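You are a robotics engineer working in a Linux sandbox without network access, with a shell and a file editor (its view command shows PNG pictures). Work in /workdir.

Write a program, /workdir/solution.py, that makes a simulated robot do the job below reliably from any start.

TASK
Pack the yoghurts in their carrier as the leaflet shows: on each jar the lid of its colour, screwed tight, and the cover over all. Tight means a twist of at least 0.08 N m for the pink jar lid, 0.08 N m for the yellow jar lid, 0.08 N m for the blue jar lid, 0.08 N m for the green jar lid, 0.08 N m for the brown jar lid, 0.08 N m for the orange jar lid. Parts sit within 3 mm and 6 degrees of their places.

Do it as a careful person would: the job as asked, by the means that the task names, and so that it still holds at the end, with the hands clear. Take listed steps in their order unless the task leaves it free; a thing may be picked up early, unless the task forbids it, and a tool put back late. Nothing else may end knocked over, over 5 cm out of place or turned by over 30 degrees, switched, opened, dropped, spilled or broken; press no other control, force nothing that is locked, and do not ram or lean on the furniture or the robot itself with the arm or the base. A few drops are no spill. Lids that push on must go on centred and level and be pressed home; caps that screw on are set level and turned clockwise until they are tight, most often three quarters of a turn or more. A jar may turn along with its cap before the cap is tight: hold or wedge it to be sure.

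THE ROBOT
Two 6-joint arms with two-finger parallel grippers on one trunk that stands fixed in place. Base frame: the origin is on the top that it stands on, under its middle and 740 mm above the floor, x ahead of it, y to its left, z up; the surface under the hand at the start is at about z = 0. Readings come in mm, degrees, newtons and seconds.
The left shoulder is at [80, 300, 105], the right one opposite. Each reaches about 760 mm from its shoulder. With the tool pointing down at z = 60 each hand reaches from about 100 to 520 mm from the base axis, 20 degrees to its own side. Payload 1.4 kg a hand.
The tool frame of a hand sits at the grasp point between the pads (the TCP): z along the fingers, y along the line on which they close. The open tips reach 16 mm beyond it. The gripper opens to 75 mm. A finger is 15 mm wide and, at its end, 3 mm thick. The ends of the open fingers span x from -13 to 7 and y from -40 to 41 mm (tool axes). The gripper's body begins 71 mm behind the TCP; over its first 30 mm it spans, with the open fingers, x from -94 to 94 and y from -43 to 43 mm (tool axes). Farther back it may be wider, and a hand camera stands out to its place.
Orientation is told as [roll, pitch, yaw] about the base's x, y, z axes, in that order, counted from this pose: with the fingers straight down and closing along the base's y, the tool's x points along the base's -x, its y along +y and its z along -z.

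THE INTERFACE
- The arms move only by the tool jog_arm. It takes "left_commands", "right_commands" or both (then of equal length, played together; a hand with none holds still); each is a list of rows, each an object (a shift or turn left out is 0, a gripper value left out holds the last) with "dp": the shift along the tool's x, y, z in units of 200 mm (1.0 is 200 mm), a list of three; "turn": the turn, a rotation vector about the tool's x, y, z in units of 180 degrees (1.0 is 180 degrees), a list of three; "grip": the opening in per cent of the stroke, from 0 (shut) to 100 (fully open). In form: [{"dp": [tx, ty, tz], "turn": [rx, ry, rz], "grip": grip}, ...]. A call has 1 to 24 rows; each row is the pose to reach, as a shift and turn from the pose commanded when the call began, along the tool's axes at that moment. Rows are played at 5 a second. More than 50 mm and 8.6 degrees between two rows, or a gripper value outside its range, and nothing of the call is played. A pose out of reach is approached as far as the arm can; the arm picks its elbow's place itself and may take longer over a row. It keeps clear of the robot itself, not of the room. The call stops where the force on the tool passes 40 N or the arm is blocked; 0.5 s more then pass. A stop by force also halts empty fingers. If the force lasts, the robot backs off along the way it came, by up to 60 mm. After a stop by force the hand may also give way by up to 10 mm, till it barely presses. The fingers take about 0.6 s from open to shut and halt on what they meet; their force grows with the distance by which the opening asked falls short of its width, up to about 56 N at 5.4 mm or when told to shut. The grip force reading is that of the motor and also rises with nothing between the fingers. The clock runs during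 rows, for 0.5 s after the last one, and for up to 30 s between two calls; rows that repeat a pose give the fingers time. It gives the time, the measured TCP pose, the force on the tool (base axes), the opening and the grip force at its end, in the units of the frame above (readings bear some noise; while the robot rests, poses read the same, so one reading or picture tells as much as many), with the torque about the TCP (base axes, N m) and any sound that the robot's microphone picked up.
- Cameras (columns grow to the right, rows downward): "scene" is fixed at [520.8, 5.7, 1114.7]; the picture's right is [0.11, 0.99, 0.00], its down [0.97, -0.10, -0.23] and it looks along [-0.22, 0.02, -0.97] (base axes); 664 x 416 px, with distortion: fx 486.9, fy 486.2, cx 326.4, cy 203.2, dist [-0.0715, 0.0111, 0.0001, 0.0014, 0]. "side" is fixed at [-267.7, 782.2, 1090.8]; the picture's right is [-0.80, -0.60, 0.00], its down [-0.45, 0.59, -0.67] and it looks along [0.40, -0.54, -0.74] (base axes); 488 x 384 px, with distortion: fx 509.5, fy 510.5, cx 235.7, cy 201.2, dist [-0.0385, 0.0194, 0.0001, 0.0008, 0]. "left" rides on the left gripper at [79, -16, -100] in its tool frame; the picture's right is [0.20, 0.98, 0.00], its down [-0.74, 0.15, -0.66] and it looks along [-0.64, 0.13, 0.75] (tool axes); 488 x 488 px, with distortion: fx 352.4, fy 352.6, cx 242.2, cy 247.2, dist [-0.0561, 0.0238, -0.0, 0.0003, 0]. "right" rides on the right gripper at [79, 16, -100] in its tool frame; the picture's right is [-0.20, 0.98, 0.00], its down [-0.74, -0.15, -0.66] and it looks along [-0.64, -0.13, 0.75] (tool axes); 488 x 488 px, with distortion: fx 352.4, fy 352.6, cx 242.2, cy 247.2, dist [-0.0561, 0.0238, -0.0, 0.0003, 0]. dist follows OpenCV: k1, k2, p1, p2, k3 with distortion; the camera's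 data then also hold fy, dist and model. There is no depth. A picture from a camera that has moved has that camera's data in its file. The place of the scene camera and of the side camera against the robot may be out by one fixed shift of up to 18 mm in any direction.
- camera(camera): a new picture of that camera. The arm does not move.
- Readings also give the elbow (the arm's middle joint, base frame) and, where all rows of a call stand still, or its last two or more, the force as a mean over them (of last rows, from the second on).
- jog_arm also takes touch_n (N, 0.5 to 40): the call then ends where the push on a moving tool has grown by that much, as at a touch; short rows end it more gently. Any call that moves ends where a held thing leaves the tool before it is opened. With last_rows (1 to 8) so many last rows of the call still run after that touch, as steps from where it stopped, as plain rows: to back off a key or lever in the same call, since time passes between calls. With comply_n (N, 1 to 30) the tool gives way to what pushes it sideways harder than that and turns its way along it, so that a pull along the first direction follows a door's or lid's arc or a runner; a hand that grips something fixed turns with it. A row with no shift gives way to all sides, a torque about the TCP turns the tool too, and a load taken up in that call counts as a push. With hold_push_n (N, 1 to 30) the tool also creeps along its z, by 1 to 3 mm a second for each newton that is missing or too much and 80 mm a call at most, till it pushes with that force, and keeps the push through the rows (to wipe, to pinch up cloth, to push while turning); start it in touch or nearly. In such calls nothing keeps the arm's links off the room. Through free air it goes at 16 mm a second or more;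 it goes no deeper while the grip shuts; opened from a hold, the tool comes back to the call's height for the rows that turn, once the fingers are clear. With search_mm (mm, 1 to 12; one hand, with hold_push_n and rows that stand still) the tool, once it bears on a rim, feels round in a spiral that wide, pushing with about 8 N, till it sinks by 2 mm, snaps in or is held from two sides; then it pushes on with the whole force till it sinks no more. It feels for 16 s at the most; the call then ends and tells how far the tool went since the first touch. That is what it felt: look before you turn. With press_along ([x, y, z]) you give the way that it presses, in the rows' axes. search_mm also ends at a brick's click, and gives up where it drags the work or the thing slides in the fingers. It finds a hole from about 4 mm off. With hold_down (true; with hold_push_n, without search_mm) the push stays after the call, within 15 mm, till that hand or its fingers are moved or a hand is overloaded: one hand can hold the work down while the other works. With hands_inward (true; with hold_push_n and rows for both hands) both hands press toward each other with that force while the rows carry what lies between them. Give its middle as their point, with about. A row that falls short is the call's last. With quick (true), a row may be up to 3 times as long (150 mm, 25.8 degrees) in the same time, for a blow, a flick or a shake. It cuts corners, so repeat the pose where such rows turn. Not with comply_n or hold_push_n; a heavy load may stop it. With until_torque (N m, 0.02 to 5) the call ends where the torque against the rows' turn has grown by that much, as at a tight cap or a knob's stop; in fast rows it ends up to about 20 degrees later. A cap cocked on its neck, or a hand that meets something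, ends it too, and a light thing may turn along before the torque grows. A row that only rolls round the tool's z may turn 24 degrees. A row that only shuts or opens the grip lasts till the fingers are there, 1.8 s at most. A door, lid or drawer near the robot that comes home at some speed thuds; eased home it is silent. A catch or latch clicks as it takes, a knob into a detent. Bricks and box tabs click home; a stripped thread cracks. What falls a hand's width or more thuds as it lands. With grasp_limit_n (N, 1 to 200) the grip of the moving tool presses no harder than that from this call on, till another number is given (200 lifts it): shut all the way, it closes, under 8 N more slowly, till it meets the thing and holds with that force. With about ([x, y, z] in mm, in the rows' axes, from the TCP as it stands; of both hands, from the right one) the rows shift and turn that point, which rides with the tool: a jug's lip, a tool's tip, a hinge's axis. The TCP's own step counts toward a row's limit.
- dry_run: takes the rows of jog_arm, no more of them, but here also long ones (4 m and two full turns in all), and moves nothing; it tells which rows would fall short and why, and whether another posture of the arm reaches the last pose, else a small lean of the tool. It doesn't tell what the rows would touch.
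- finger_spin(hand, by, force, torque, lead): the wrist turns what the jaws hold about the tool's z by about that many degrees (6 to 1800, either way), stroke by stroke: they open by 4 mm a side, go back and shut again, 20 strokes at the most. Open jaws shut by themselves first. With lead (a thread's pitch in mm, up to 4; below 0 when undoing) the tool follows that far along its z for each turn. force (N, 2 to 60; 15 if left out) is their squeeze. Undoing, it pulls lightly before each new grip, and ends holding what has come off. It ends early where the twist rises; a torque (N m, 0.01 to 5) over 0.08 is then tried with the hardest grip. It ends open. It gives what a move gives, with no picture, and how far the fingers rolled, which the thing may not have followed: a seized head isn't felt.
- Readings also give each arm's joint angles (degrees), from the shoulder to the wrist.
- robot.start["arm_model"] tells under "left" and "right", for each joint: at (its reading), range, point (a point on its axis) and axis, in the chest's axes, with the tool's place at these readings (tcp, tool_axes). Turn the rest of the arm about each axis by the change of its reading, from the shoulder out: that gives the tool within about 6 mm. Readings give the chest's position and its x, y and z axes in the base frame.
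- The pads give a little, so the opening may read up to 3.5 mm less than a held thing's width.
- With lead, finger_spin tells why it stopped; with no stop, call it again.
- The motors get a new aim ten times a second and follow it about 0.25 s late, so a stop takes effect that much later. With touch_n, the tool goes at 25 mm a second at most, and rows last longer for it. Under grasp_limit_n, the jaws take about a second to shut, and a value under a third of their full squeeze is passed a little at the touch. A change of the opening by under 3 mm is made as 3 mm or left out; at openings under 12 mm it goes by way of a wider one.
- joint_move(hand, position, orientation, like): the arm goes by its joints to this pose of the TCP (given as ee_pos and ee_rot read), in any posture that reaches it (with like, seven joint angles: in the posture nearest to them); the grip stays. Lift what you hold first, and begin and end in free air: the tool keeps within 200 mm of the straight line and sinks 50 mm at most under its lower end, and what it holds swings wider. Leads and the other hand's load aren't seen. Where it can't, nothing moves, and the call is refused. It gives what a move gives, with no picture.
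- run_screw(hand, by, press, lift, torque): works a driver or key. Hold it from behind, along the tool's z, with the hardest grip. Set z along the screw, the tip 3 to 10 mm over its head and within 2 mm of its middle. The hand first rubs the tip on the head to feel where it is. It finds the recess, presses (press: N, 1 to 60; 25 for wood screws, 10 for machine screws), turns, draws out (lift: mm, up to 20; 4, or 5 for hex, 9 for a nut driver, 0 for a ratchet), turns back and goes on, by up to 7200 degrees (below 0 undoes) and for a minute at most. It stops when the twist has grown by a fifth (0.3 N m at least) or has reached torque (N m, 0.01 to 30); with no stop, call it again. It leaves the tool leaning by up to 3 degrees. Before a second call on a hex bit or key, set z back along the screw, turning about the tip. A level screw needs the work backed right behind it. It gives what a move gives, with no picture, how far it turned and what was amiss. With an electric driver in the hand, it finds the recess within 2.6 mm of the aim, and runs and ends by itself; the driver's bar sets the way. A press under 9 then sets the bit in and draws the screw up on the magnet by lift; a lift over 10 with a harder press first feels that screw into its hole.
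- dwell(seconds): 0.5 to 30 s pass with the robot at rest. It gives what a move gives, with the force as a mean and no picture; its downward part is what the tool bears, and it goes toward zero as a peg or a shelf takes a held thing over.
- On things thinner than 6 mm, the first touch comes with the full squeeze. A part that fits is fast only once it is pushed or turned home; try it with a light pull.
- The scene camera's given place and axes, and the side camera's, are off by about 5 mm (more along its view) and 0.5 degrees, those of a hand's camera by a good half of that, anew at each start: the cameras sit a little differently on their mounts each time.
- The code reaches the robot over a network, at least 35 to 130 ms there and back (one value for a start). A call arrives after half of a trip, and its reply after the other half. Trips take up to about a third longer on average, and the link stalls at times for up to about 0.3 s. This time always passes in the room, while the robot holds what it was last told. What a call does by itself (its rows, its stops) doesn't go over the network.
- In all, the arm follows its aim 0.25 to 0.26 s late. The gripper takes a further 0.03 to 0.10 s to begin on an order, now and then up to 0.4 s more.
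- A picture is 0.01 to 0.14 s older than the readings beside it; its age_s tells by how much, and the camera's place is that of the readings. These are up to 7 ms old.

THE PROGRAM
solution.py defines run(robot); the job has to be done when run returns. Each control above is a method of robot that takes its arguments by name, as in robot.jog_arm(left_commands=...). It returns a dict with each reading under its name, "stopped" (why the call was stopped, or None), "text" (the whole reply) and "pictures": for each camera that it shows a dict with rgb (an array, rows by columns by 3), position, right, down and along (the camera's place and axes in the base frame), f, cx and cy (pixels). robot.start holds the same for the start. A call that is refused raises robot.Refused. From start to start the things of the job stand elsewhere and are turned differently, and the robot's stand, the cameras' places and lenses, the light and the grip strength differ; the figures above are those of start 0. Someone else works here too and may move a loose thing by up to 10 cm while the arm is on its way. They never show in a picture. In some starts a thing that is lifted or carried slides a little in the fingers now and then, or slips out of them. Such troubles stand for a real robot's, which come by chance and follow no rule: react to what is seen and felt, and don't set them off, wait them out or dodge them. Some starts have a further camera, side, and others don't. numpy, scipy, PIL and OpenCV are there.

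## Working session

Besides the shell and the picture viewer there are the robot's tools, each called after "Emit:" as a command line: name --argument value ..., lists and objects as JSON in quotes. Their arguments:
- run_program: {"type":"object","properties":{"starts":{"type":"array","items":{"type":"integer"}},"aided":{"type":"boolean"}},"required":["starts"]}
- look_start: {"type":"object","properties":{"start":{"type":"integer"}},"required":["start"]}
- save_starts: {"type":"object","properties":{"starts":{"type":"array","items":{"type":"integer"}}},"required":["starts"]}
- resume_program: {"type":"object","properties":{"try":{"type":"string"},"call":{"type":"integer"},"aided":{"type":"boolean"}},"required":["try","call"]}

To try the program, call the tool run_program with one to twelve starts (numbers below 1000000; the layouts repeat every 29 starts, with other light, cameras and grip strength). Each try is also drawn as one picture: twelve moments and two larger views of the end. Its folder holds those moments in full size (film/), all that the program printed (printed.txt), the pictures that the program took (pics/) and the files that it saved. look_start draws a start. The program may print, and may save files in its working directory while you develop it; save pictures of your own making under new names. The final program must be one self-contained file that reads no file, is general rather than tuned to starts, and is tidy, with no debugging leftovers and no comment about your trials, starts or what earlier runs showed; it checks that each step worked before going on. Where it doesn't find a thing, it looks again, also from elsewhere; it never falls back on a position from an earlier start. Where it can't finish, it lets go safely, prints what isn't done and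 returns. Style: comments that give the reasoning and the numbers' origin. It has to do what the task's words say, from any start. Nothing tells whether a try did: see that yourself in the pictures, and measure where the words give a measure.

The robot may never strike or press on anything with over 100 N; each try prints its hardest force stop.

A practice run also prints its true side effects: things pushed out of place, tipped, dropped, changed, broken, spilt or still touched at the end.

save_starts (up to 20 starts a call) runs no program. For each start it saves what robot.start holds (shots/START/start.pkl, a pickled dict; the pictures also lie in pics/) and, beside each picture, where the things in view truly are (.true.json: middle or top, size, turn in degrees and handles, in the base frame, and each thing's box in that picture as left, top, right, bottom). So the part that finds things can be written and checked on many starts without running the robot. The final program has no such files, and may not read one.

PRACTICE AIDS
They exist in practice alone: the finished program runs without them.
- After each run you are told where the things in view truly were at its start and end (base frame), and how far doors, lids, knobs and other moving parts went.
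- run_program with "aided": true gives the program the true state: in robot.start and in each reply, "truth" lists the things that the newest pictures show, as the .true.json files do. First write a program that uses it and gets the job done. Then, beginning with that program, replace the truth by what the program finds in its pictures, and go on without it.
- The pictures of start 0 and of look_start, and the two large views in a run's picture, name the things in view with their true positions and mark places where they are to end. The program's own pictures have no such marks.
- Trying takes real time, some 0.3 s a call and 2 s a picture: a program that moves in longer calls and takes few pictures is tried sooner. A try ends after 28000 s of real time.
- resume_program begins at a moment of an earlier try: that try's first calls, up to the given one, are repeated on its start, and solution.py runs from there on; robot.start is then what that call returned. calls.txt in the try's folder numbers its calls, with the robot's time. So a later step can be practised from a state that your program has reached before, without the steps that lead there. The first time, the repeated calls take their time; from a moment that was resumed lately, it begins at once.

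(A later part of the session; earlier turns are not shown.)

```bash
cd /workdir && cat src/45_carrier.py src/50_pots.py
```

```text
# ---------------------------------------------------------------- the carrier, and calibration on it
# Measured in pictures: a 224 x 152 top with six square pockets, on a base that is 6 mm wider all round.

POCKET_HALF, POCKET_FLOOR, LEDGE = 26.1, -12., 10.
CARRIER_TOP = np.array([112., 76., 18.])
# The leaflet's "from above" picture: pink, yellow, blue in the far row, green, brown, orange in the near one.
POCKETS = {'pink': (-76, 40), 'yellow': (0, 40), 'blue': (76, 40),
           'green': (-76, -40), 'brown': (0, -40), 'orange': (76, -40)}
POCKET_RIMS = [np.concatenate(part) for part in
               zip(*(rectangle(POCKET_HALF, POCKET_HALF, CARRIER_TOP[2], 8, middle) for middle in POCKETS.values()))]
TOP_RIM = rectangle(*CARRIER_TOP, 12)
CARRIER_Z = 2 * BOARD_HALF[2] + CARRIER_HALF[2]


def facing(at, view, points, normals):
    """The cosine between each normal and the way to the camera."""
    return (unit(carry(inv(at), view.at[None, :3, 3]) - points) * normals).sum(-1)


def carrier_outline(at, view):
    points, normals = POCKET_RIMS
    edges = [Edges(points, np.cross(normals, UP), normals, view.lightness, .035)]
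    points, normals = TOP_RIM
    edges.append(Edges(points, np.cross(normals, UP), -normals, view.lightness, .035))
    return edges


def carrier_guesses(view, count):
    """Poses at which the picture, flattened onto the level of the carrier's top, looks most like that top."""
    cell, half = 5., 28
    x, y = np.meshgrid(np.arange(40, 760, cell), np.arange(-520, 520, cell), indexing='ij')
    pixels = view.project(np.stack([x, y, np.full_like(x, CARRIER_Z + CARRIER_TOP[2])], -1))
    free = (sample(view.free, pixels) > .5).astype(np.float32)
    flat = sample(cv2.GaussianBlur(view.lightness, (0, 0), 2), pixels) * free
    grid = np.stack(np.meshgrid(*[np.arange(-half, half + 1) * cell] * 2, indexing='ij'), -1)
    guesses = []
    for yaw in np.arange(-160, 20, 6):
        u, v = np.moveaxis(abs(grid @ rot(2, yaw)[:2, :2]), -1, 0)
        inside = ((u < 112) & (v < 76)).astype(np.float32)
        white = inside * ~((abs(wrap(u, 76)) < 25) & (abs(v - 40) < 25))
        area, bright, total, on_white, squares = (
            cv2.filter2D(image, -1, kernel, borderType=cv2.BORDER_CONSTANT) for image, kernel in
            ((free, inside), (free, white), (flat, inside), (flat, white), (flat * flat, inside)))
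        area = np.maximum(area, 1)
        spread = np.maximum(squares - total ** 2 / area, 0) + .005 * area
        match = (on_white - total * bright / area) / np.sqrt(spread * np.maximum(bright - bright ** 2 / area, 1))
        match *= np.sqrt(area / inside.sum())
        peaks = np.argwhere((match == cv2.dilate(match, np.ones((9, 9)))) & (match > .25))
        guesses += [(match[i, j], x[i, j], y[i, j], yaw) for i, j in peaks]
    chosen = []
    for guess in sorted(guesses, reverse=True):
        if len(chosen) < count and all(np.hypot(guess[1] - c[1], guess[2] - c[2]) > 20 or
                                       abs(wrap(guess[3] - c[3], 180)) > 8 for c in chosen):
            chosen.append(guess)
    return [shift(x, y, CARRIER_Z) @ turn(2, yaw) for _, x, y, yaw in chosen]


def see_carrier(view, expected=None, search=True, prisms=lambda at: (), outline=carrier_outline):
    """The carrier's pose as this view shows it, or None."""
    def lying_flat(poses):
        return np.c_[np.degrees(poses[:, :2, 2]) / 3, (poses[:, 2, 3] - CARRIER_Z) / 8] * view.arm.mount.any()

    def fit(guess, reaches):
        at, support = snap(guess, [view], outline, reaches, lying_flat, prisms(guess))
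        on_steps, seen = support[0]
        plausible = tilt(at) < 12 and abs(at[2, 3] - CARRIER_Z) < 45 and on_steps > max(40, .6 * seen)
        return (3 * on_steps - 2 * seen, at) if plausible else (-np.inf, None)

    if expected is not None:
        at = fit(expected, (5, 3, 1.5, 1, 1))[1]
        if at is not None or not search:
            return at
    guesses = carrier_guesses(view, 8)
    if expected is not None:
        guesses += [expected @ shift(x, y) for x, y in zip(*combinations((-18, 0, 18), (-18, 0, 18)))]
        guesses = [at @ turn(2, 180 * np.round(heading(inv(at) @ expected) / 180)) for at in guesses]
    fits = [fit(guess, (16, 12, 8, 5, 3, 1.5, 1)) for guess in guesses]
    return max(fits, key=lambda f: f[0], default=(0, None))[1]


def white_of(sightings):
    """The log of the colour of the carrier's white top in these views."""
    strip = np.array([(x, 0, CARRIER_TOP[2]) for x in range(-100, 101, 10)])
    colours = np.concatenate([sample(view.rgb, pixels)[sample(view.free, pixels) > .9]
                              for view, at in sightings for pixels in [view.pixels(carry(at, strip))]]) + 4.
    return np.median(np.log(colours / colours[:, 1:2]), 0)


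def errors_of(arm, z):
    """An arm's joint offsets, camera mount and base for 15 numbers given in standard deviations.

    The spreads were measured: most of the error lies in the wrist, and whatever the offsets are, the tool's place
    reads about right in the posture in which the arm starts."""
    offsets = z[:6] * (.7, .6, .7, 3, 1.5, 2.2)
    mount = z[6:12] * (2.5, 2.5, 2.5, .3, .3, .3)
    moved = forward(arm.told_base, arm.first_q + offsets) - forward(arm.told_base, arm.first_q)
    return offsets, mount, arm.told_base - moved[:3, 3] + (-2.5, -1.5, 0) + 2 * z[12:]


def calibrate(arms, sightings):
    """Finds each arm's errors from views of the carrier, and gives the carrier's last pose.

    A sighting is a view with the carrier's pose in its camera's frame. All must put the carrier at one place, or at
    two if it was moved in between."""
    noise = np.array([.5, .5, .5, .15, .15, .15])
    seen = np.array([at for _, at in sightings])
    rough = np.array([view.at for view, _ in sightings]) @ seen
    halves = np.round((heading(rough) - heading(rough[-1])) / 180)      # the carrier looks the same both ways round
    seen, rough = seen @ turn(2, 180 * halves), rough @ turn(2, 180 * halves)
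    q_read = np.array([view.q_read for view, _ in sightings])
    owner = np.array([arms.index(view.arm) for view, _ in sightings])

    def solve(first_after):
        def places(z):
            return np.array([shift(*rough[k, :2, 3], CARRIER_Z) @ turn(2, heading(rough[k])) @
                             twist(part * [30, 30, .6, .4, .4, 5]) for k, part in ((0, z[30:36]), (-1, z[36:]))])

        def residuals(z):
            miss = inv(places(z))[(np.arange(len(seen)) >= first_after).astype(int)]
            for k, arm in enumerate(arms):
                offsets, mount, base = errors_of(arm, z[15 * k:15 * k + 15])
                own = owner == k
                miss[own] = (miss[own] @ forward(base, q_read[own] + offsets) @ twist(mount) @
                             told_eye(arm.side) @ seen[own])
            turns = Rotation.from_matrix(miss[:, :3, :3]).as_rotvec(degrees=True)
            return np.r_[(np.c_[miss[:, :3, 3], turns] / noise).ravel(), z]

        rough_fit = least_squares(residuals, np.zeros(42), loss='soft_l1', f_scale=3, max_nfev=15)
        fit = least_squares(residuals, rough_fit.x, loss='cauchy', f_scale=3, max_nfev=15)
        return fit.cost + (15 if first_after else 0), fit.x, places(fit.x)[1]

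    best = solve(0)
    if best[0] > 15 + 5 * len(seen):            # noise alone costs about 3 a view
        best = min([best] + [solve(k) for k in range(1, len(seen))], key=lambda fit: fit[0])
    for k, arm in enumerate(arms):
        arm.offsets, arm.mount, arm.base = errors_of(arm, best[1][15 * k:15 * k + 15])
        if k in owner:
            arm.white = white_of([sighting for sighting in sightings if sighting[0].arm is arm])
    return best[2]


# ---------------------------------------------------------------- seeing lids and jars
# A lid is seen by its colour. The glass of a jar hardly shows, so a jar is seen by its label band. Both are a loop
# round their z axis, the lid's closed by two faces.

BAND_Z = 5.2                                    # the band's middle lies this far above the jar's


def matt(cosine):
    """1 where a lid's flat face shows its colour, 0 where it is seen at such a slant that it only gleams."""
    return np.clip((abs(cosine) - .25) / .15, 0, 1)


class Loop:
    def __init__(self, half, corner, half_height, closed):
        self.half_height = half_height
        flat, arc = 2 * (half - corner), np.pi / 2 * corner
        quarter, gone = combinations(range(4), (np.arange(14) + .5) / 14 * (flat + arc))
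        self.normals = rot(2, 90 * quarter + np.degrees(np.maximum(gone - flat, 0) / corner))[..., 0]
        sides = rot(2, 90 * quarter)
        self.ring = flat / 2 * sides[..., 0] + (np.minimum(gone, flat) - flat / 2)[:, None] * sides[..., 1]
        self.ring += corner * self.normals
        # The skin: points, and their normals made as long as the area that each stands for. The rows miss the text.
        area = (flat + arc) / 7 * half_height / 2
        skin = [(self.ring[k % 2::2] + z * half_height * UP, area * self.normals[k % 2::2])
                for k, z in enumerate((-.8, -.4, .4, .8))]
        for end in (UP, -UP) if closed else ():
            skin.append((half * sunflower(50) + half_height * end, np.tile(np.pi * half ** 2 / 50 * end, (50, 1))))
        self.points, self.areas = (np.concatenate(part) for part in zip(*skin))

    def overlap(self, poses, view, colour):
        """For each pose the area (mm2) that would show in the view, and how much of that has the colour."""
        way = unit(carry(inv(poses), view.at[None, :3, 3]) - self.points)
        pixels = view.project(carry(poses, self.points))
        shown = np.maximum((way * self.areas).sum(-1), 0) * sample(view.free, pixels)
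        shown *= np.where(self.areas[:, 2] == 0, 1, matt(way[..., 2]))
        return shown.sum(-1), (shown * sample(view.colour(colour), pixels)).sum(-1)

    def rim(self, end, at, view, least):
        """The part of the upper (end 1) or lower rim where the side faces the camera."""
        ring = self.ring + end * self.half_height * UP
        keep = facing(at, view, ring, self.normals) > least
        return ring[keep], np.cross(self.normals[keep], UP), np.tile(-end * UP, (keep.sum(), 1))

    def flanks(self, at, view):
        """The two lines at which the side turns away from the camera."""
        side = facing(at, view, self.ring, self.normals)
        k = np.flatnonzero((side > 0) != (np.roll(side, 1) > 0))
        k = np.repeat(k - (abs(side[k - 1]) < abs(side[k])), 4)
        heights = np.resize([-.75, -.45, .45, .75], len(k)) * self.half_height
        return self.ring[k] + np.outer(heights, UP), np.tile(UP, (len(k), 1)), -self.normals[k]


def sunflower(count):
    """Points spread evenly over the unit disc."""
    k = np.arange(count) + .5
    return rot(2, 137.5 * k)[..., 0] * np.sqrt(k / count)[:, None]


LID, BAND = Loop(23.7, 23.7, 7.7, True), Loop(25., 10., 10.4, False)      # as fitted to pictures
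LOOPS = {'lid': LID, 'jar': BAND}


def loop_outline(kind, colour):
    def band(at, view):
        return [Edges(*part, view.colour(colour), .06, sharp=True)
                for part in (BAND.rim(1, at, view, .2), BAND.rim(-1, at, view, .2), BAND.flanks(at, view))]

    def lid(at, view):
        """The ribbed side mirrors what is round it, so it is the flat face that counts most."""
        cosine = facing(at, view, np.zeros(3), UP)[0]
        end, image = np.copysign(1, cosine), view.colour(colour)
        ring = LID.ring + end * LID.half_height * UP
        far = facing(at, view, ring, LID.normals) <= .1
        far_rim = ring[far], np.cross(LID.normals[far], UP), -LID.normals[far]
        edges = [Edges(*far_rim, image if matt(cosine) > .7 else view.free, .06, sharp=True)]
        return edges + [Edges(*part, image, .06, weight, sharp=True) for part, weight in
                        ((LID.rim(end, at, view, .1), 1), (LID.rim(-end, at, view, .1), .5), (LID.flanks(at, view), .5))]

    return lid if kind == 'lid' else band


def colour_round(places, view, colour):
    """The area (mm2) of this colour that shows within 42 mm of each place, and the share of that disc in sight."""
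    way = unit(places - view.at[:3, 3])
    across = unit(np.cross(way, view.at[:3, 0]))
    disc = 42 * sunflower(160)
    pixels = view.project(places[:, None] + disc[:, :1] * across[:, None] + disc[:, 1:2] * np.cross(way, across)[:, None])
    free = sample(view.free, pixels)
    return np.pi * 42 ** 2 * (free * sample(view.colour(colour), pixels)).mean(1), free.mean(1)


def patches(view, colour):
    """The rays through the middles of the patches of a colour that are large enough for a lid or a band."""
    mask = cv2.morphologyEx((view.colour(colour) * view.free > .5).astype(np.uint8), cv2.MORPH_OPEN, np.ones((3, 3)))
    _, _, stats, middles = cv2.connectedComponentsWithStats(mask)
    if len(middles) < 2:
        return np.zeros((0, 3))
    distance = norm(view.on_level(middles[1:], 30) - view.at[:3, 3])
    large = (stats[1:, cv2.CC_STAT_AREA] * (distance / view.focal[0]) ** 2 > 130) & (distance < 650)
    return unit(view.rays(middles[1:]))[large]


def sharpness(view, places):
    return np.minimum(1, 300 / norm(places - view.at[:3, 3])) ** 2


def colour_places(views, colour, room, known):
    """Yields places on the table where the views show this colour, the most agreed on first.

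    Each patch is put at the height at which most other views have a patch too. That weeds out the leaflets'
    pictures. Patches in line with a yielded place, or with one of the known things (which may grow), are spent."""
    found = [(k, ray) for k, view in enumerate(views) for ray in patches(view, colour) if ray[2] < -.2]
    if not found:
        return
    owner, rays = (np.array(part) for part in zip(*found))
    eyes, z = np.array([views[k].at[:3, 3] for k in owner]), np.arange(10., 200, 10)
    places = eyes[:, None] + rays[:, None] * ((z - eyes[:, 2:]) / rays[:, 2:])[..., None]
    votes = np.tile(-abs(z - 35) / 400, (len(rays), 1))
    for k, view in enumerate(views):
        off_ray = norm(np.cross(places[:, :, None] - view.at[:3, 3], rays[owner == k])).min(-1, initial=1e3)
        hit = np.exp(-.5 * (off_ray / 14) ** 2)
        votes += sharpness(view, places[:, 3:4]) * (hit - .3 * (1 - hit) * sample(view.free, view.project(places)))
    places, votes = places[np.arange(len(rays)), votes.argmax(1)], votes.max(1)
    votes[~room.on_table(places) | (places[:, 2] > 115)] = 0
    for _ in range(5):
        for thing in known():
            votes[norm(np.cross(thing.at[:3, 3] - eyes, rays)) < 38] = 0
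        if votes.max() <= .1:
            return
        place = places[np.argmax(votes)]
        yield place
        votes[norm(np.cross(place - eyes, rays)) < 28] = 0


def agreement(kind, colour, at, views):
    """How well a loop at this pose and the colour near it cover each other, from 0 to 1, and the area (mm2) that
    this rests on."""
    both = either = 0
    for view in views:
        shown, coloured = LOOPS[kind].overlap(at, view, colour)
        weight = sharpness(view, at[:3, 3])
        both += 2 * weight * coloured
        either += weight * (shown + colour_round(at[None, :3, 3], view, colour)[0][0])
    return both / max(either, 1), either / 2


def search_loop(kind, colour, place, views):
    """The loop's pose near a place, by breeding poses: those that cover most colour and least else live on."""
    random = np.random.default_rng(0)

    def jiggled(poses, mm, degrees):
        turns = Rotation.from_rotvec(random.normal(0, degrees, (len(poses), 3)), degrees=True).as_matrix()
        return poses @ pose(turns, random.normal(0, mm, (len(poses), 3)))

    poses = np.r_[jiggled(np.tile(pose(p=place), (150, 1, 1)), 7, 10) @ turn(2, random.uniform(0, 90, 150)),
                  jiggled(np.tile(pose(p=place), (450 if kind == 'jar' else 50, 1, 1)), 7, 90)]
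    for size in 1, .8, .6, .5, .4, .3, .2, .15:
        gain = 0
        for view in views:
            shown, coloured = LOOPS[kind].overlap(poses, view, colour)
            nearer = norm(place - view.at[:3, 3]) / norm(poses[:, :3, 3] - view.at[:3, 3])
            gain += sharpness(view, place) * nearer ** 2 * (coloured - .5 * shown)
        best = poses[np.argsort(-gain)[:int(6 + 24 * size)]]
        poses = np.r_[best, jiggled(np.resize(best, (180, 4, 4)), 5 * size, 14 * size)]
    return best[0]


def best_views(views, place, colour, count=6):
    """The views that show a place best, the very best last."""
    worth = []
    for view in views:
        area, share = colour_round(place[None], view, colour)
        worth.append(share[0] ** 2 * np.clip(area[0] / 600, .2, 1) * (300 / norm(place - view.at[:3, 3])) ** 2)
    return [views[k] for k in np.argsort(worth)[-count:] if worth[k] > .03]


YOGHURT_TINTS = {'pink': (.18, .06), 'yellow': (.05, -.27), 'blue': (.04, .15),
                 'green': (-.04, -.23), 'brown': (.2, -.18), 'orange': (.17, -.25)}


def mouth_up(colour, band, views):
    """How much more the pictures look as if the jar's mouth lay along the band's +z than along its -z.

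    On one side of the band there is yoghurt. On the other there is the neck, whose glass makes things greener."""
    body = np.array(combinations((-18, -6, 6, 18), (-18, -6, 6, 18), (-20, -26, -32, -36))).T
    neck = 12 * sunflower(20) + 28 * UP
    evidence = 0
    for view, end in itertools.product(views, (1, -1)):
        pixels = view.project(carry(band, np.r_[body, neck] * end))
        counts = sample(view.free, pixels) * (1 - sample(view.colour(colour), pixels))
        tints = sample(view.tint, pixels)
        unlike = np.minimum(norm(tints - YOGHURT_TINTS[colour]), .2)
        unlike[len(body):] = np.clip(tints[len(body):].sum(1) / 2, -.15, .05)
        evidence -= end * np.average(unlike, weights=counts + 1e-6) * sharpness(view, band[:3, 3])
    return evidence / len(views)


def fit_lid(colour, guess, views, prisms=()):
    """An outline alone leaves a lid's tilt open, so the fit starts from several and the best supported one wins."""
    place = pose(p=guess[:3, 3])
    starts = [place, guess] + [place @ turn(2, way) @ turn(0, 22) for way in range(0, 360, 60)]
    fits = [snap(at, views, loop_outline('lid', colour), (4, 3, 2, 1, 1), prisms=prisms) for at in starts]
    at, support = max(fits, key=lambda fit: 2 * fit[1][:, 0].sum() - fit[1][:, 1].sum())
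    return (at if at[2, 2] > 0 else at @ turn(0, 180)), support


def fit_jar(colour, band, views, prisms=(), mouth=None):
    """The jar's pose from a guess at its band's. The mouth's way may be known; a jar on end has it upward."""
    band, support = snap(band, views, loop_outline('jar', colour), (4, 3, 2, 1, 1), prisms=prisms)
    if mouth is not None and abs(band[:3, 2] @ mouth) > .85:
        right_way = band[:3, 2] @ mouth
    else:
        right_way = band[2, 2] if abs(band[2, 2]) > .4 else mouth_up(colour, band, views)
    return band @ turn(0, 0 if right_way > 0 else 180) @ shift(z=-BAND_Z), support


def loop_pose(thing, at):
    return at @ shift(z=BAND_Z) if thing.kind == 'jar' else at


def merit(thing, at, support, views):
    """From 0 to 1; true fits reach 0.4 to 0.9, and a lid's shape on a jar or a jar's on a lid mostly under 0.3."""
    cover, area = agreement(thing.kind, thing.colour, loop_pose(thing, at), views)
    on_steps, seen = support.sum(0)
    return cover * on_steps / (seen + 15) * area / (area + 150) * (-5 < at[2, 3] < 140)


def find_pot(thing, place, views):
    """The merit and the pose of a lid or jar near a place."""
    chosen = best_views(views, place, thing.colour)
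    guess = search_loop(thing.kind, thing.colour, place, chosen) if chosen else None
    if guess is None or agreement(thing.kind, thing.colour, guess, chosen)[0] < .45:
        return 0, None
    chosen = best_views(views, guess[:3, 3], thing.colour)
    at, support = (fit_lid if thing.kind == 'lid' else fit_jar)(thing.colour, guess, chosen)
    return merit(thing, at, support, chosen), at


def outline_of(thing):
    """The outline of a lid, a jar or the cover, in the thing's own frame."""
    if thing.kind == 'cover':
        return cover_outline
    return lambda at, view: moved_edges(loop_outline(thing.kind, thing.colour), at, loop_pose(thing, pose()), view)


def moved_edges(outline, at, within, view):
    """The edges of a shape that sits within another one."""
    parts = outline(at @ within, view)
    for edges in parts:
        edges.points = carry(within, edges.points)
        edges.along, edges.inward = edges.along @ within[:3, :3].T, edges.inward @ within[:3, :3].T
    return parts


def refit(thing, at, views, prior=None, prisms=(), reaches=(6, 4, 3, 2, 1, 1)):
    """Refines a pose that is nearly right. Also gives the share of the outline that the last view bears out."""
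    at, support = snap(at, views, outline_of(thing), reaches, prior, prisms)
    return at, support[-1, 0] / (support[-1, 1] + 6)
```

```bash
cd /workdir && cat src/55_table.py src/60_plan.py
```

```text
# ---------------------------------------------------------------- seeing the board, the leaflets, the wall and the cover

class Mosaic:
    """A level grid over the table, on which all views are laid over each other."""

    def __init__(self, z, cell):
        self.corner, self.cell = np.array([60., -600.]), cell
        x, y = np.meshgrid(np.arange(60, 720, cell), np.arange(-600, 600, cell), indexing='ij')
        self.points = np.stack([x, y, np.full_like(x, z)], -1)

    def layers(self, views, image):
        """For each view its image on the grid, NaN where it shows nothing."""
        layers = []
        for view in views:
            pixels = view.project(self.points)
            shows = (sample(view.free, pixels) > .9) & (norm(self.points - view.at[:3, 3]) < 560)
            layers.append(np.where(shows, sample(image(view), pixels), np.nan))
        return np.array(layers, np.float32)

    def read(self, values, points):
        return sample(values, (points[..., 1::-1] - self.corner[::-1]) / self.cell)


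def quantile(layers, share):
    """The quantile of the layers that show each cell."""
    count = np.isfinite(layers).sum(0)
    return np.take_along_axis(np.sort(layers, 0), (np.maximum(count - 1, 0) * share + .5).astype(int)[None], 0)[0]


def see_board(views):
    """Cork and table have one colour, but the board's rim is a line on which all views agree."""
    mosaic = Mosaic(2 * BOARD_HALF[2], 2.5)
    layers = mosaic.layers(views, lambda view: view.lightness)
    wood = (quantile(mosaic.layers(views, lambda view: view.blueness), .5) < -.2).astype(np.uint8)
    wood = cv2.erode(wood, np.ones((5, 5)))     # the leaflets' feet are such lines too, but white on one side
    slopes = [wood * np.nan_to_num(np.minimum(abs(quantile(np.gradient(layers, axis=k), .5)), .15)) for k in (1, 2)]
    offsets, fits = np.arange(-130, 131.), []
    for yaw in np.arange(-10, 10.1, .5):
        frame, score, middle = shift(370, 0, BOARD_HALF[2]) @ turn(2, yaw), 0, np.zeros(3)
        for k in 0, 1:
            points = np.zeros((2, len(offsets), 100, 3))
            points[..., k] = (offsets + [[-BOARD_HALF[k]], [BOARD_HALF[k]]])[..., None]
            points[..., 1 - k] = np.linspace(-.9, .9, 100) * BOARD_HALF[1 - k]
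            lines = np.sqrt(mosaic.read(slopes[k], carry(frame, points)).mean(2)).sum(0)        # both rims must show
            score, middle[k] = score + lines.max(), offsets[lines.argmax()]
        fits.append((score, frame @ shift(*middle)))
    return max(fits, key=lambda fit: fit[0])[1]


def see_fixtures(views, board):
    """The feet of the two leaflets and of the wall: lines beyond the board at which the wood ends."""
    mosaic = Mosaic(0, 2.5)
    blueness = np.clip(quantile(mosaic.layers(views, lambda view: view.blueness), .3), -.35, -.1)

    def foot(start, outward, half, most_yaw):
        gone, yaw = combinations(np.arange(0, 170, 2), np.arange(-most_yaw, most_yaw + .1))
        frames = pose(rot(2, yaw), start + gone[:, None] * outward)
        line = np.outer(np.linspace(-half, half, 60), np.cross(UP, outward))
        steps = sum(np.sign(d) * mosaic.read(blueness, carry(frames, line + d * outward)) for d in (-15, -4, 4, 15))
        return frames[np.argmax(np.nan_to_num(steps).mean(1))]

    x, y = board[:2, 3]
    ahead, right = np.array([1., 0, 0]), np.array([0., -1, 0])
    return ([foot(np.array([x + BOARD_HALF[0], y + side, 0]), ahead, 190, 6) for side in (-220, 220)],
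            foot(np.array([x, y - BOARD_HALF[1], 0]), right, 200, 3))


def box_silhouette(box, at, view, spacing):
    """Points on the edges of a box that bound it in the view, their directions, and the way to its middle."""
    camera, parts = carry(inv(at @ box.at), view.at[None, :3, 3])[0], []
    for axis, first, second in itertools.product(range(3), (-1, 1), (-1, 1)):
        i, j = (axis + 1) % 3, (axis + 2) % 3
        if (first * camera[i] > box.half[i]) != (second * camera[j] > box.half[j]):
            points = np.zeros((max(int(2 * box.half[axis] / spacing), 2), 3))
            points[:, axis] = np.linspace(3 - box.half[axis], box.half[axis] - 3, len(points))
            points[:, i], points[:, j] = first * box.half[i], second * box.half[j]
            parts.append((carry(box.at, points), np.tile(np.eye(3)[axis], (len(points), 1)), -unit(points)))
    return map(np.concatenate, zip(*parts))


def cover_outline(at, view):
    """The cover is a clear blue box with a white bar on top."""
    creamy = view.cached('creamy', lambda: view.lightness - 2 * view.blueness)
    return [Edges(*box_silhouette(COVER_BODY, at, view, 7), view.blueness, .03),
            Edges(*box_silhouette(COVER_BAR, at, view, 4), creamy, .06, .7)]


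def level_prior(degrees):
    return lambda poses: np.degrees(poses[:, :2, 2]) / degrees


def fit_cover(guess, views, reaches=(10, 7, 4, 2.5, 1.5), prisms=()):
    """The share of the cover's outline that is there, and its pose."""
    at, support = snap(guess, views, cover_outline, reaches, level_prior(1.5), prisms)
    on_steps, seen = support.sum(0)
    return on_steps / (seen + 15), at


def see_cover(views, room, carrier):
    """At the level of its top the cover is bluish in every view, and what lies round it is not."""
    mosaic = Mosaic(78, 5.)
    blue = (np.clip(quantile(mosaic.layers(views, lambda view: view.blueness), .25), -.3, 0) + .15) / .15
    blue[Prism(carrier, CARRIER_HALF + (0, 0, 60)).distance(mosaic.points) < 0] = -.5
    below = mosaic.points.reshape(-1, 3) * (1, 1, 0)
    blue[Prism(room.board, BOARD_HALF + (40, 30, 20)).distance(below).reshape(blue.shape) > 0] = 0      # floor, wall
    blue = np.nan_to_num(blue)
    grid = np.stack(np.meshgrid(*[np.arange(-34, 35) * mosaic.cell] * 2, indexing='ij'), -1)
    guesses = []
    for yaw in range(-180, 0, 4):
        outside = (abs(grid @ rot(2, yaw)[:2, :2]) - COVER_HALF[:2]).max(-1)
        match = cv2.filter2D(blue, -1, np.select([outside < -25, outside < 0, outside < 20], [.4, 1, -1.], 0),
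                             borderType=cv2.BORDER_CONSTANT)
        guesses.append((match.max(), yaw, below[match.argmax()]))
    fits, tried = [], []
    for _, yaw, middle in sorted(guesses, key=lambda guess: -guess[0]):
        if len(tried) < 8 and all(abs(wrap(yaw - other, 180)) > 10 for other in tried):
            tried.append(yaw)
            guess = shift(*middle[:2], 2 * BOARD_HALF[2] + COVER_HALF[2]) @ turn(2, yaw)
            shown = [sample(view.free, view.project(carry(guess, TOP_RIM[0]))).mean() * sharpness(view, middle)
                     for view in views]
            fits.append(fit_cover(guess, [views[k] for k in np.argsort(shown)[-5:]], (16, 10, 7, 4, 2.5, 1.5)))
    return max(fits, key=lambda fit: fit[0])


# ---------------------------------------------------------------- choosing grasps and regrasps

STANDOFF = 55.                                  # a hand comes and goes along its fingers, from and to this far back
LID_TIGHT, LID_LOOSE = 32.5, 37.                # the height of a lid's middle over its jar's, as measured
JAR_SEAT = POCKET_FLOOR + JAR_HALF[2]
REGRASP = 2.                                    # what setting a thing down and taking it anew costs


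def by_the_tips(pitch, depth):
    """Tool poses, pitched about the closing line, that have the origin between the pads and the tips' lowest
    corner so far below it."""
    angle = np.radians(pitch)
    return turn(1, pitch) @ pose(DOWN) @ shift(-1.5, 0, (depth - 5.5 * abs(np.sin(angle))) / np.cos(angle) - 16)


class Grasps:
    """The ways to hold a kind of thing: tool poses in its frame, each of which may be turned by its period."""

    def __init__(self, poses, costs, opening, force):
        self.poses, self.costs, self.opening, self.force = poses, costs, opening, force


def jar_grasps():
    """By two flat sides, at any pitch. High up the fingers clear the carrier; near the middle the weight twists
    least. The camera should see the band from the side."""
    pitch, height = combinations(np.arange(-135, 136, 15), (16, 4))
    poses = shift(z=height) @ turn(1, pitch) @ pose(DOWN)
    sideways = abs(unit(carry(poses, np.array([[79., 0, -100]]))[:, 0] - BAND_Z * UP)[:, 0])
    costs = 1.5 * crowding(sideways, .55) + np.sin(np.radians(pitch)) ** 2 * (.6 + height / 50)
    return Grasps(poses, costs, 68., 30.)


def lid_grasps():
    pitch = np.arange(-60, 41, 10)
    return Grasps(by_the_tips(pitch, 5.5), (pitch / 45) ** 2, 66., 15.)


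def cover_grasps():
    """Across the bar or along it, pitched no more than leaves the camera and the fingers over the cover's top."""
    pitch, yaw = combinations(np.arange(-42, 31, 6), (0, 90))
    return Grasps(COVER_BAR.at @ turn(2, yaw) @ by_the_tips(pitch, 7.5), (pitch / 45) ** 2 + yaw / 200, 75., 30.)


GRASPS = {'jar': jar_grasps(), 'lid': lid_grasps(), 'cover': cover_grasps()}


def seat_of(thing):
    """Where a thing belongs, in the carrier's frame."""
    if thing.kind == 'cover':
        return shift(z=LEDGE + COVER_HALF[2])
    return shift(*POCKETS[thing.colour], JAR_SEAT + (LID_TIGHT if thing.kind == 'lid' else 0))


def variants(thing, places, grasps):
    """Tool poses by place, grasp and turn of the thing."""
    turns = turn(2, np.arange(0, 360, PERIODS[thing.kind]))
    return places[:, None, None] @ (turns @ grasps[:, None])


# How high over its seat each kind is lined up: a centimetre over the carrier, the jar's mouth or the lids.
HOVER = {'jar': 41., 'lid': 22., 'cover': 66.}
BACKING_OUT = (0, 0), (0, 25), (0, STANDOFF)


def way_costs(room, arm, thing, tools, stations, opening):
    """How awkward each tool pose is, with the stations (so far up, so far back) on the way to it; inf if it won't do."""
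    flat = tools.reshape(-1, 4, 4)
    costs, alive = np.zeros(len(flat)), np.flatnonzero(flat[:, 2, 2] < -.45)
    for up, back in stations:
        q = arm.solve(shift(z=up) @ flat[alive] @ shift(z=-back))
        gap = room.clearance(arm, q, opening, ignore=[thing], grasping=True)
        costs[alive] = np.maximum(costs[alive], 3 * crowding(gap, 14) + 1.5 * crowding(arm.slack(q), 9))
        alive = alive[gap > 1.5]
    result = np.full(len(flat), np.inf)
    result[alive] = costs[alive]
    return result.reshape(tools.shape[:-2])


def stroke_steps(costs):
    """For each turn of a lid's grasp, by how many further steps it can be turned clockwise."""
    ahead = np.array([np.roll(costs, k, -1) < 2 for k in range(1, 13)])
    return np.cumprod(ahead, 0).sum(0)


def seat_costs(room, arm, thing, seat, grasps):
    """Costs by grasp and turn of packing a thing. A lid must be turned by a sixth at least before it is let go."""
    tools = variants(thing, seat[None], grasps)[0]
    hover = HOVER[thing.kind]
    costs = way_costs(room, arm, thing, tools, (*BACKING_OUT, (hover / 2, 0), (hover + 4, 0)),
                      62. if thing.kind == 'jar' else GRASPS[thing.kind].opening)
    if thing.kind == 'lid':
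        steps = stroke_steps(way_costs(room, arm, thing, tools, BACKING_OUT, GRASPS['lid'].opening))
        costs += np.where(steps >= 4, 2 * crowding(steps, 10), np.inf)
    return costs


def free_places(room, thing):
    """Poses in which the thing could rest on the board or the table, at a number of well spread spots."""
    spots = np.array(combinations(np.arange(115., 520, 25), np.arange(-380., 381, 25), [0.])).T
    spots[:, 2], to_rim = room.floor_under(spots)
    others = room.fixtures() + [prism for arm in room.arms for prism in arm.pedestal()]
    others += [prism for other in room.things if other is not thing and other.at is not None for prism in other.prisms()]
    radius = {'jar': 46, 'lid': 26, 'cover': 75}[thing.kind]
    space = np.min([prism.distance(spots + 8 * UP) for prism in others], 0) - radius
    good = (space > 15) & (to_rim > radius) & ((spots[:, 2] > 0) | (thing.kind != 'cover'))
    spots, worth, chosen = spots[good], np.minimum(space[good], 70), []
    while len(chosen) < 22 and worth.max(initial=0) > 0:
        chosen.append(spots[np.argmax(worth)])
        worth[norm(spots - chosen[-1]) < 55] = 0
    if thing.kind == 'jar':
        rests = np.r_[shift(z=JAR_HALF[2]) @ turn(2, np.arange(0, 90, 18)),
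                      shift(z=JAR_HALF[0]) @ turn(2, np.arange(0, 360, 24)) @ turn(1, 90)]
    else:
        rests = shift(z=[LID_HALF]) if thing.kind == 'lid' else shift(z=COVER_HALF[2]) @ turn(2, np.arange(0, 180, 15))
    places = (pose(p=np.reshape(chosen, (-1, 1, 3))) @ rests).reshape(-1, 4, 4)
    return places[gaps(place_balls(places, BALLS[thing.kind]), others).min(1, initial=AMPLE) > 12]


class Plan:
    """The cheapest way for a thing to its seat, by up to two stops on the table. A jar that lies or leans has to be
    stood up in steps, and what one arm can take only the other may be able to pack.

    Without a seat, the thing only has to get away from a place. After a setback, chance shuffles the costs."""

    def __init__(self, room, thing, seat, setbacks=0, away_from=None):
        self.room, self.thing, self.seat, self.away_from = room, thing, seat, away_from
        self.grasps = GRASPS[thing.kind]
        self.random, self.doubt = np.random.default_rng(setbacks), min(.6 * setbacks, 3)
        self.places = self.values = self.by_stop = None
        self.direct = np.full((len(room.arms), len(self.grasps.poses)), np.inf)
        if seat is not None:
            self.direct = np.array([seat_costs(room, arm, thing, seat, self.grasps.poses).min(-1) for arm in room.arms])

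    def costs(self, arm, places, grasps):
        return way_costs(self.room, arm, self.thing, variants(self.thing, places, grasps), BACKING_OUT,
                         self.grasps.opening)

    def shuffled(self, costs):
        return costs + self.doubt * self.random.random(costs.shape)

    def weigh_stops(self):
        """What remains to be paid after each possible stop, and for each arm and grasp by way of the best one."""
        if self.places is None:
            self.places = free_places(self.room, self.thing)
            costs = np.array([self.costs(arm, self.places, self.grasps.poses).min(-1) for arm in self.room.arms])
            onward = self.direct
            for _ in range(2):
                self.values = (costs + (onward + self.grasps.costs)[:, None]).min((0, 2)) + REGRASP
                if self.seat is None:
                    self.values = np.where(norm(self.places[:, :3, 3] - self.away_from) > 170, 0, np.inf)
                self.by_stop = (costs + self.values[:, None]).min(1, initial=np.inf)
                onward = np.minimum(self.direct, self.by_stop)

    def pick(self):
        """The arm and its grasp, or None."""
        here = np.array([self.costs(arm, self.thing.at[None], self.grasps.poses)[0] for arm in self.room.arms])
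        here = here + self.grasps.costs[:, None]
        total = here + self.direct[..., None]
        if total.min() > here.min() + REGRASP + .5:
            self.weigh_stops()
            total = here + np.minimum(self.direct, self.by_stop)[..., None]
        order = np.argsort(self.shuffled(total), None)[:min(np.isfinite(total).sum(), 30)]
        for k, grasp, turned in zip(*np.unravel_index(order, total.shape)):
            arm, grasp = self.room.arms[k], variants(self.thing, pose()[None], self.grasps.poses)[0, grasp, turned]
            if norm(self.thing.at[:2, 3] - arm.base[:2]) > 260 or arm.would_go(
                    self.thing.at @ grasp @ shift(z=[-STANDOFF, -25, 3]), self.grasps.opening):
                return arm, grasp
        return None

    def place(self, arm, may_pack=True):
        """Whether the held thing goes to its seat, and the pose that it is to get; None if there is no place."""
        grasp, options = inv(arm.grip)[None], []
        if may_pack and self.seat is not None:
            costs = self.shuffled(seat_costs(self.room, arm, self.thing, self.seat, grasp)[0])
            options.append((costs.min(), True, self.seat @ turn(2, PERIODS[self.thing.kind] * np.argmin(costs))))
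        if not options or options[0][0] > REGRASP + .5 + self.doubt:
            self.weigh_stops()
            # A stop that leads nowhere still beats keeping the thing in the hand.
            costs = self.shuffled(self.costs(arm, self.places, grasp)[:, 0] + np.minimum(self.values, 50)[:, None])
            if costs.size:
                stop, turned = np.unravel_index(np.argmin(costs), costs.shape)
                options.append((costs.min(), False, self.places[stop] @ turn(2, PERIODS[self.thing.kind] * turned)))
        cost, packs, at = min(options, key=lambda option: option[0], default=(np.inf, False, None))
        return (packs, at) if np.isfinite(cost) else None
```

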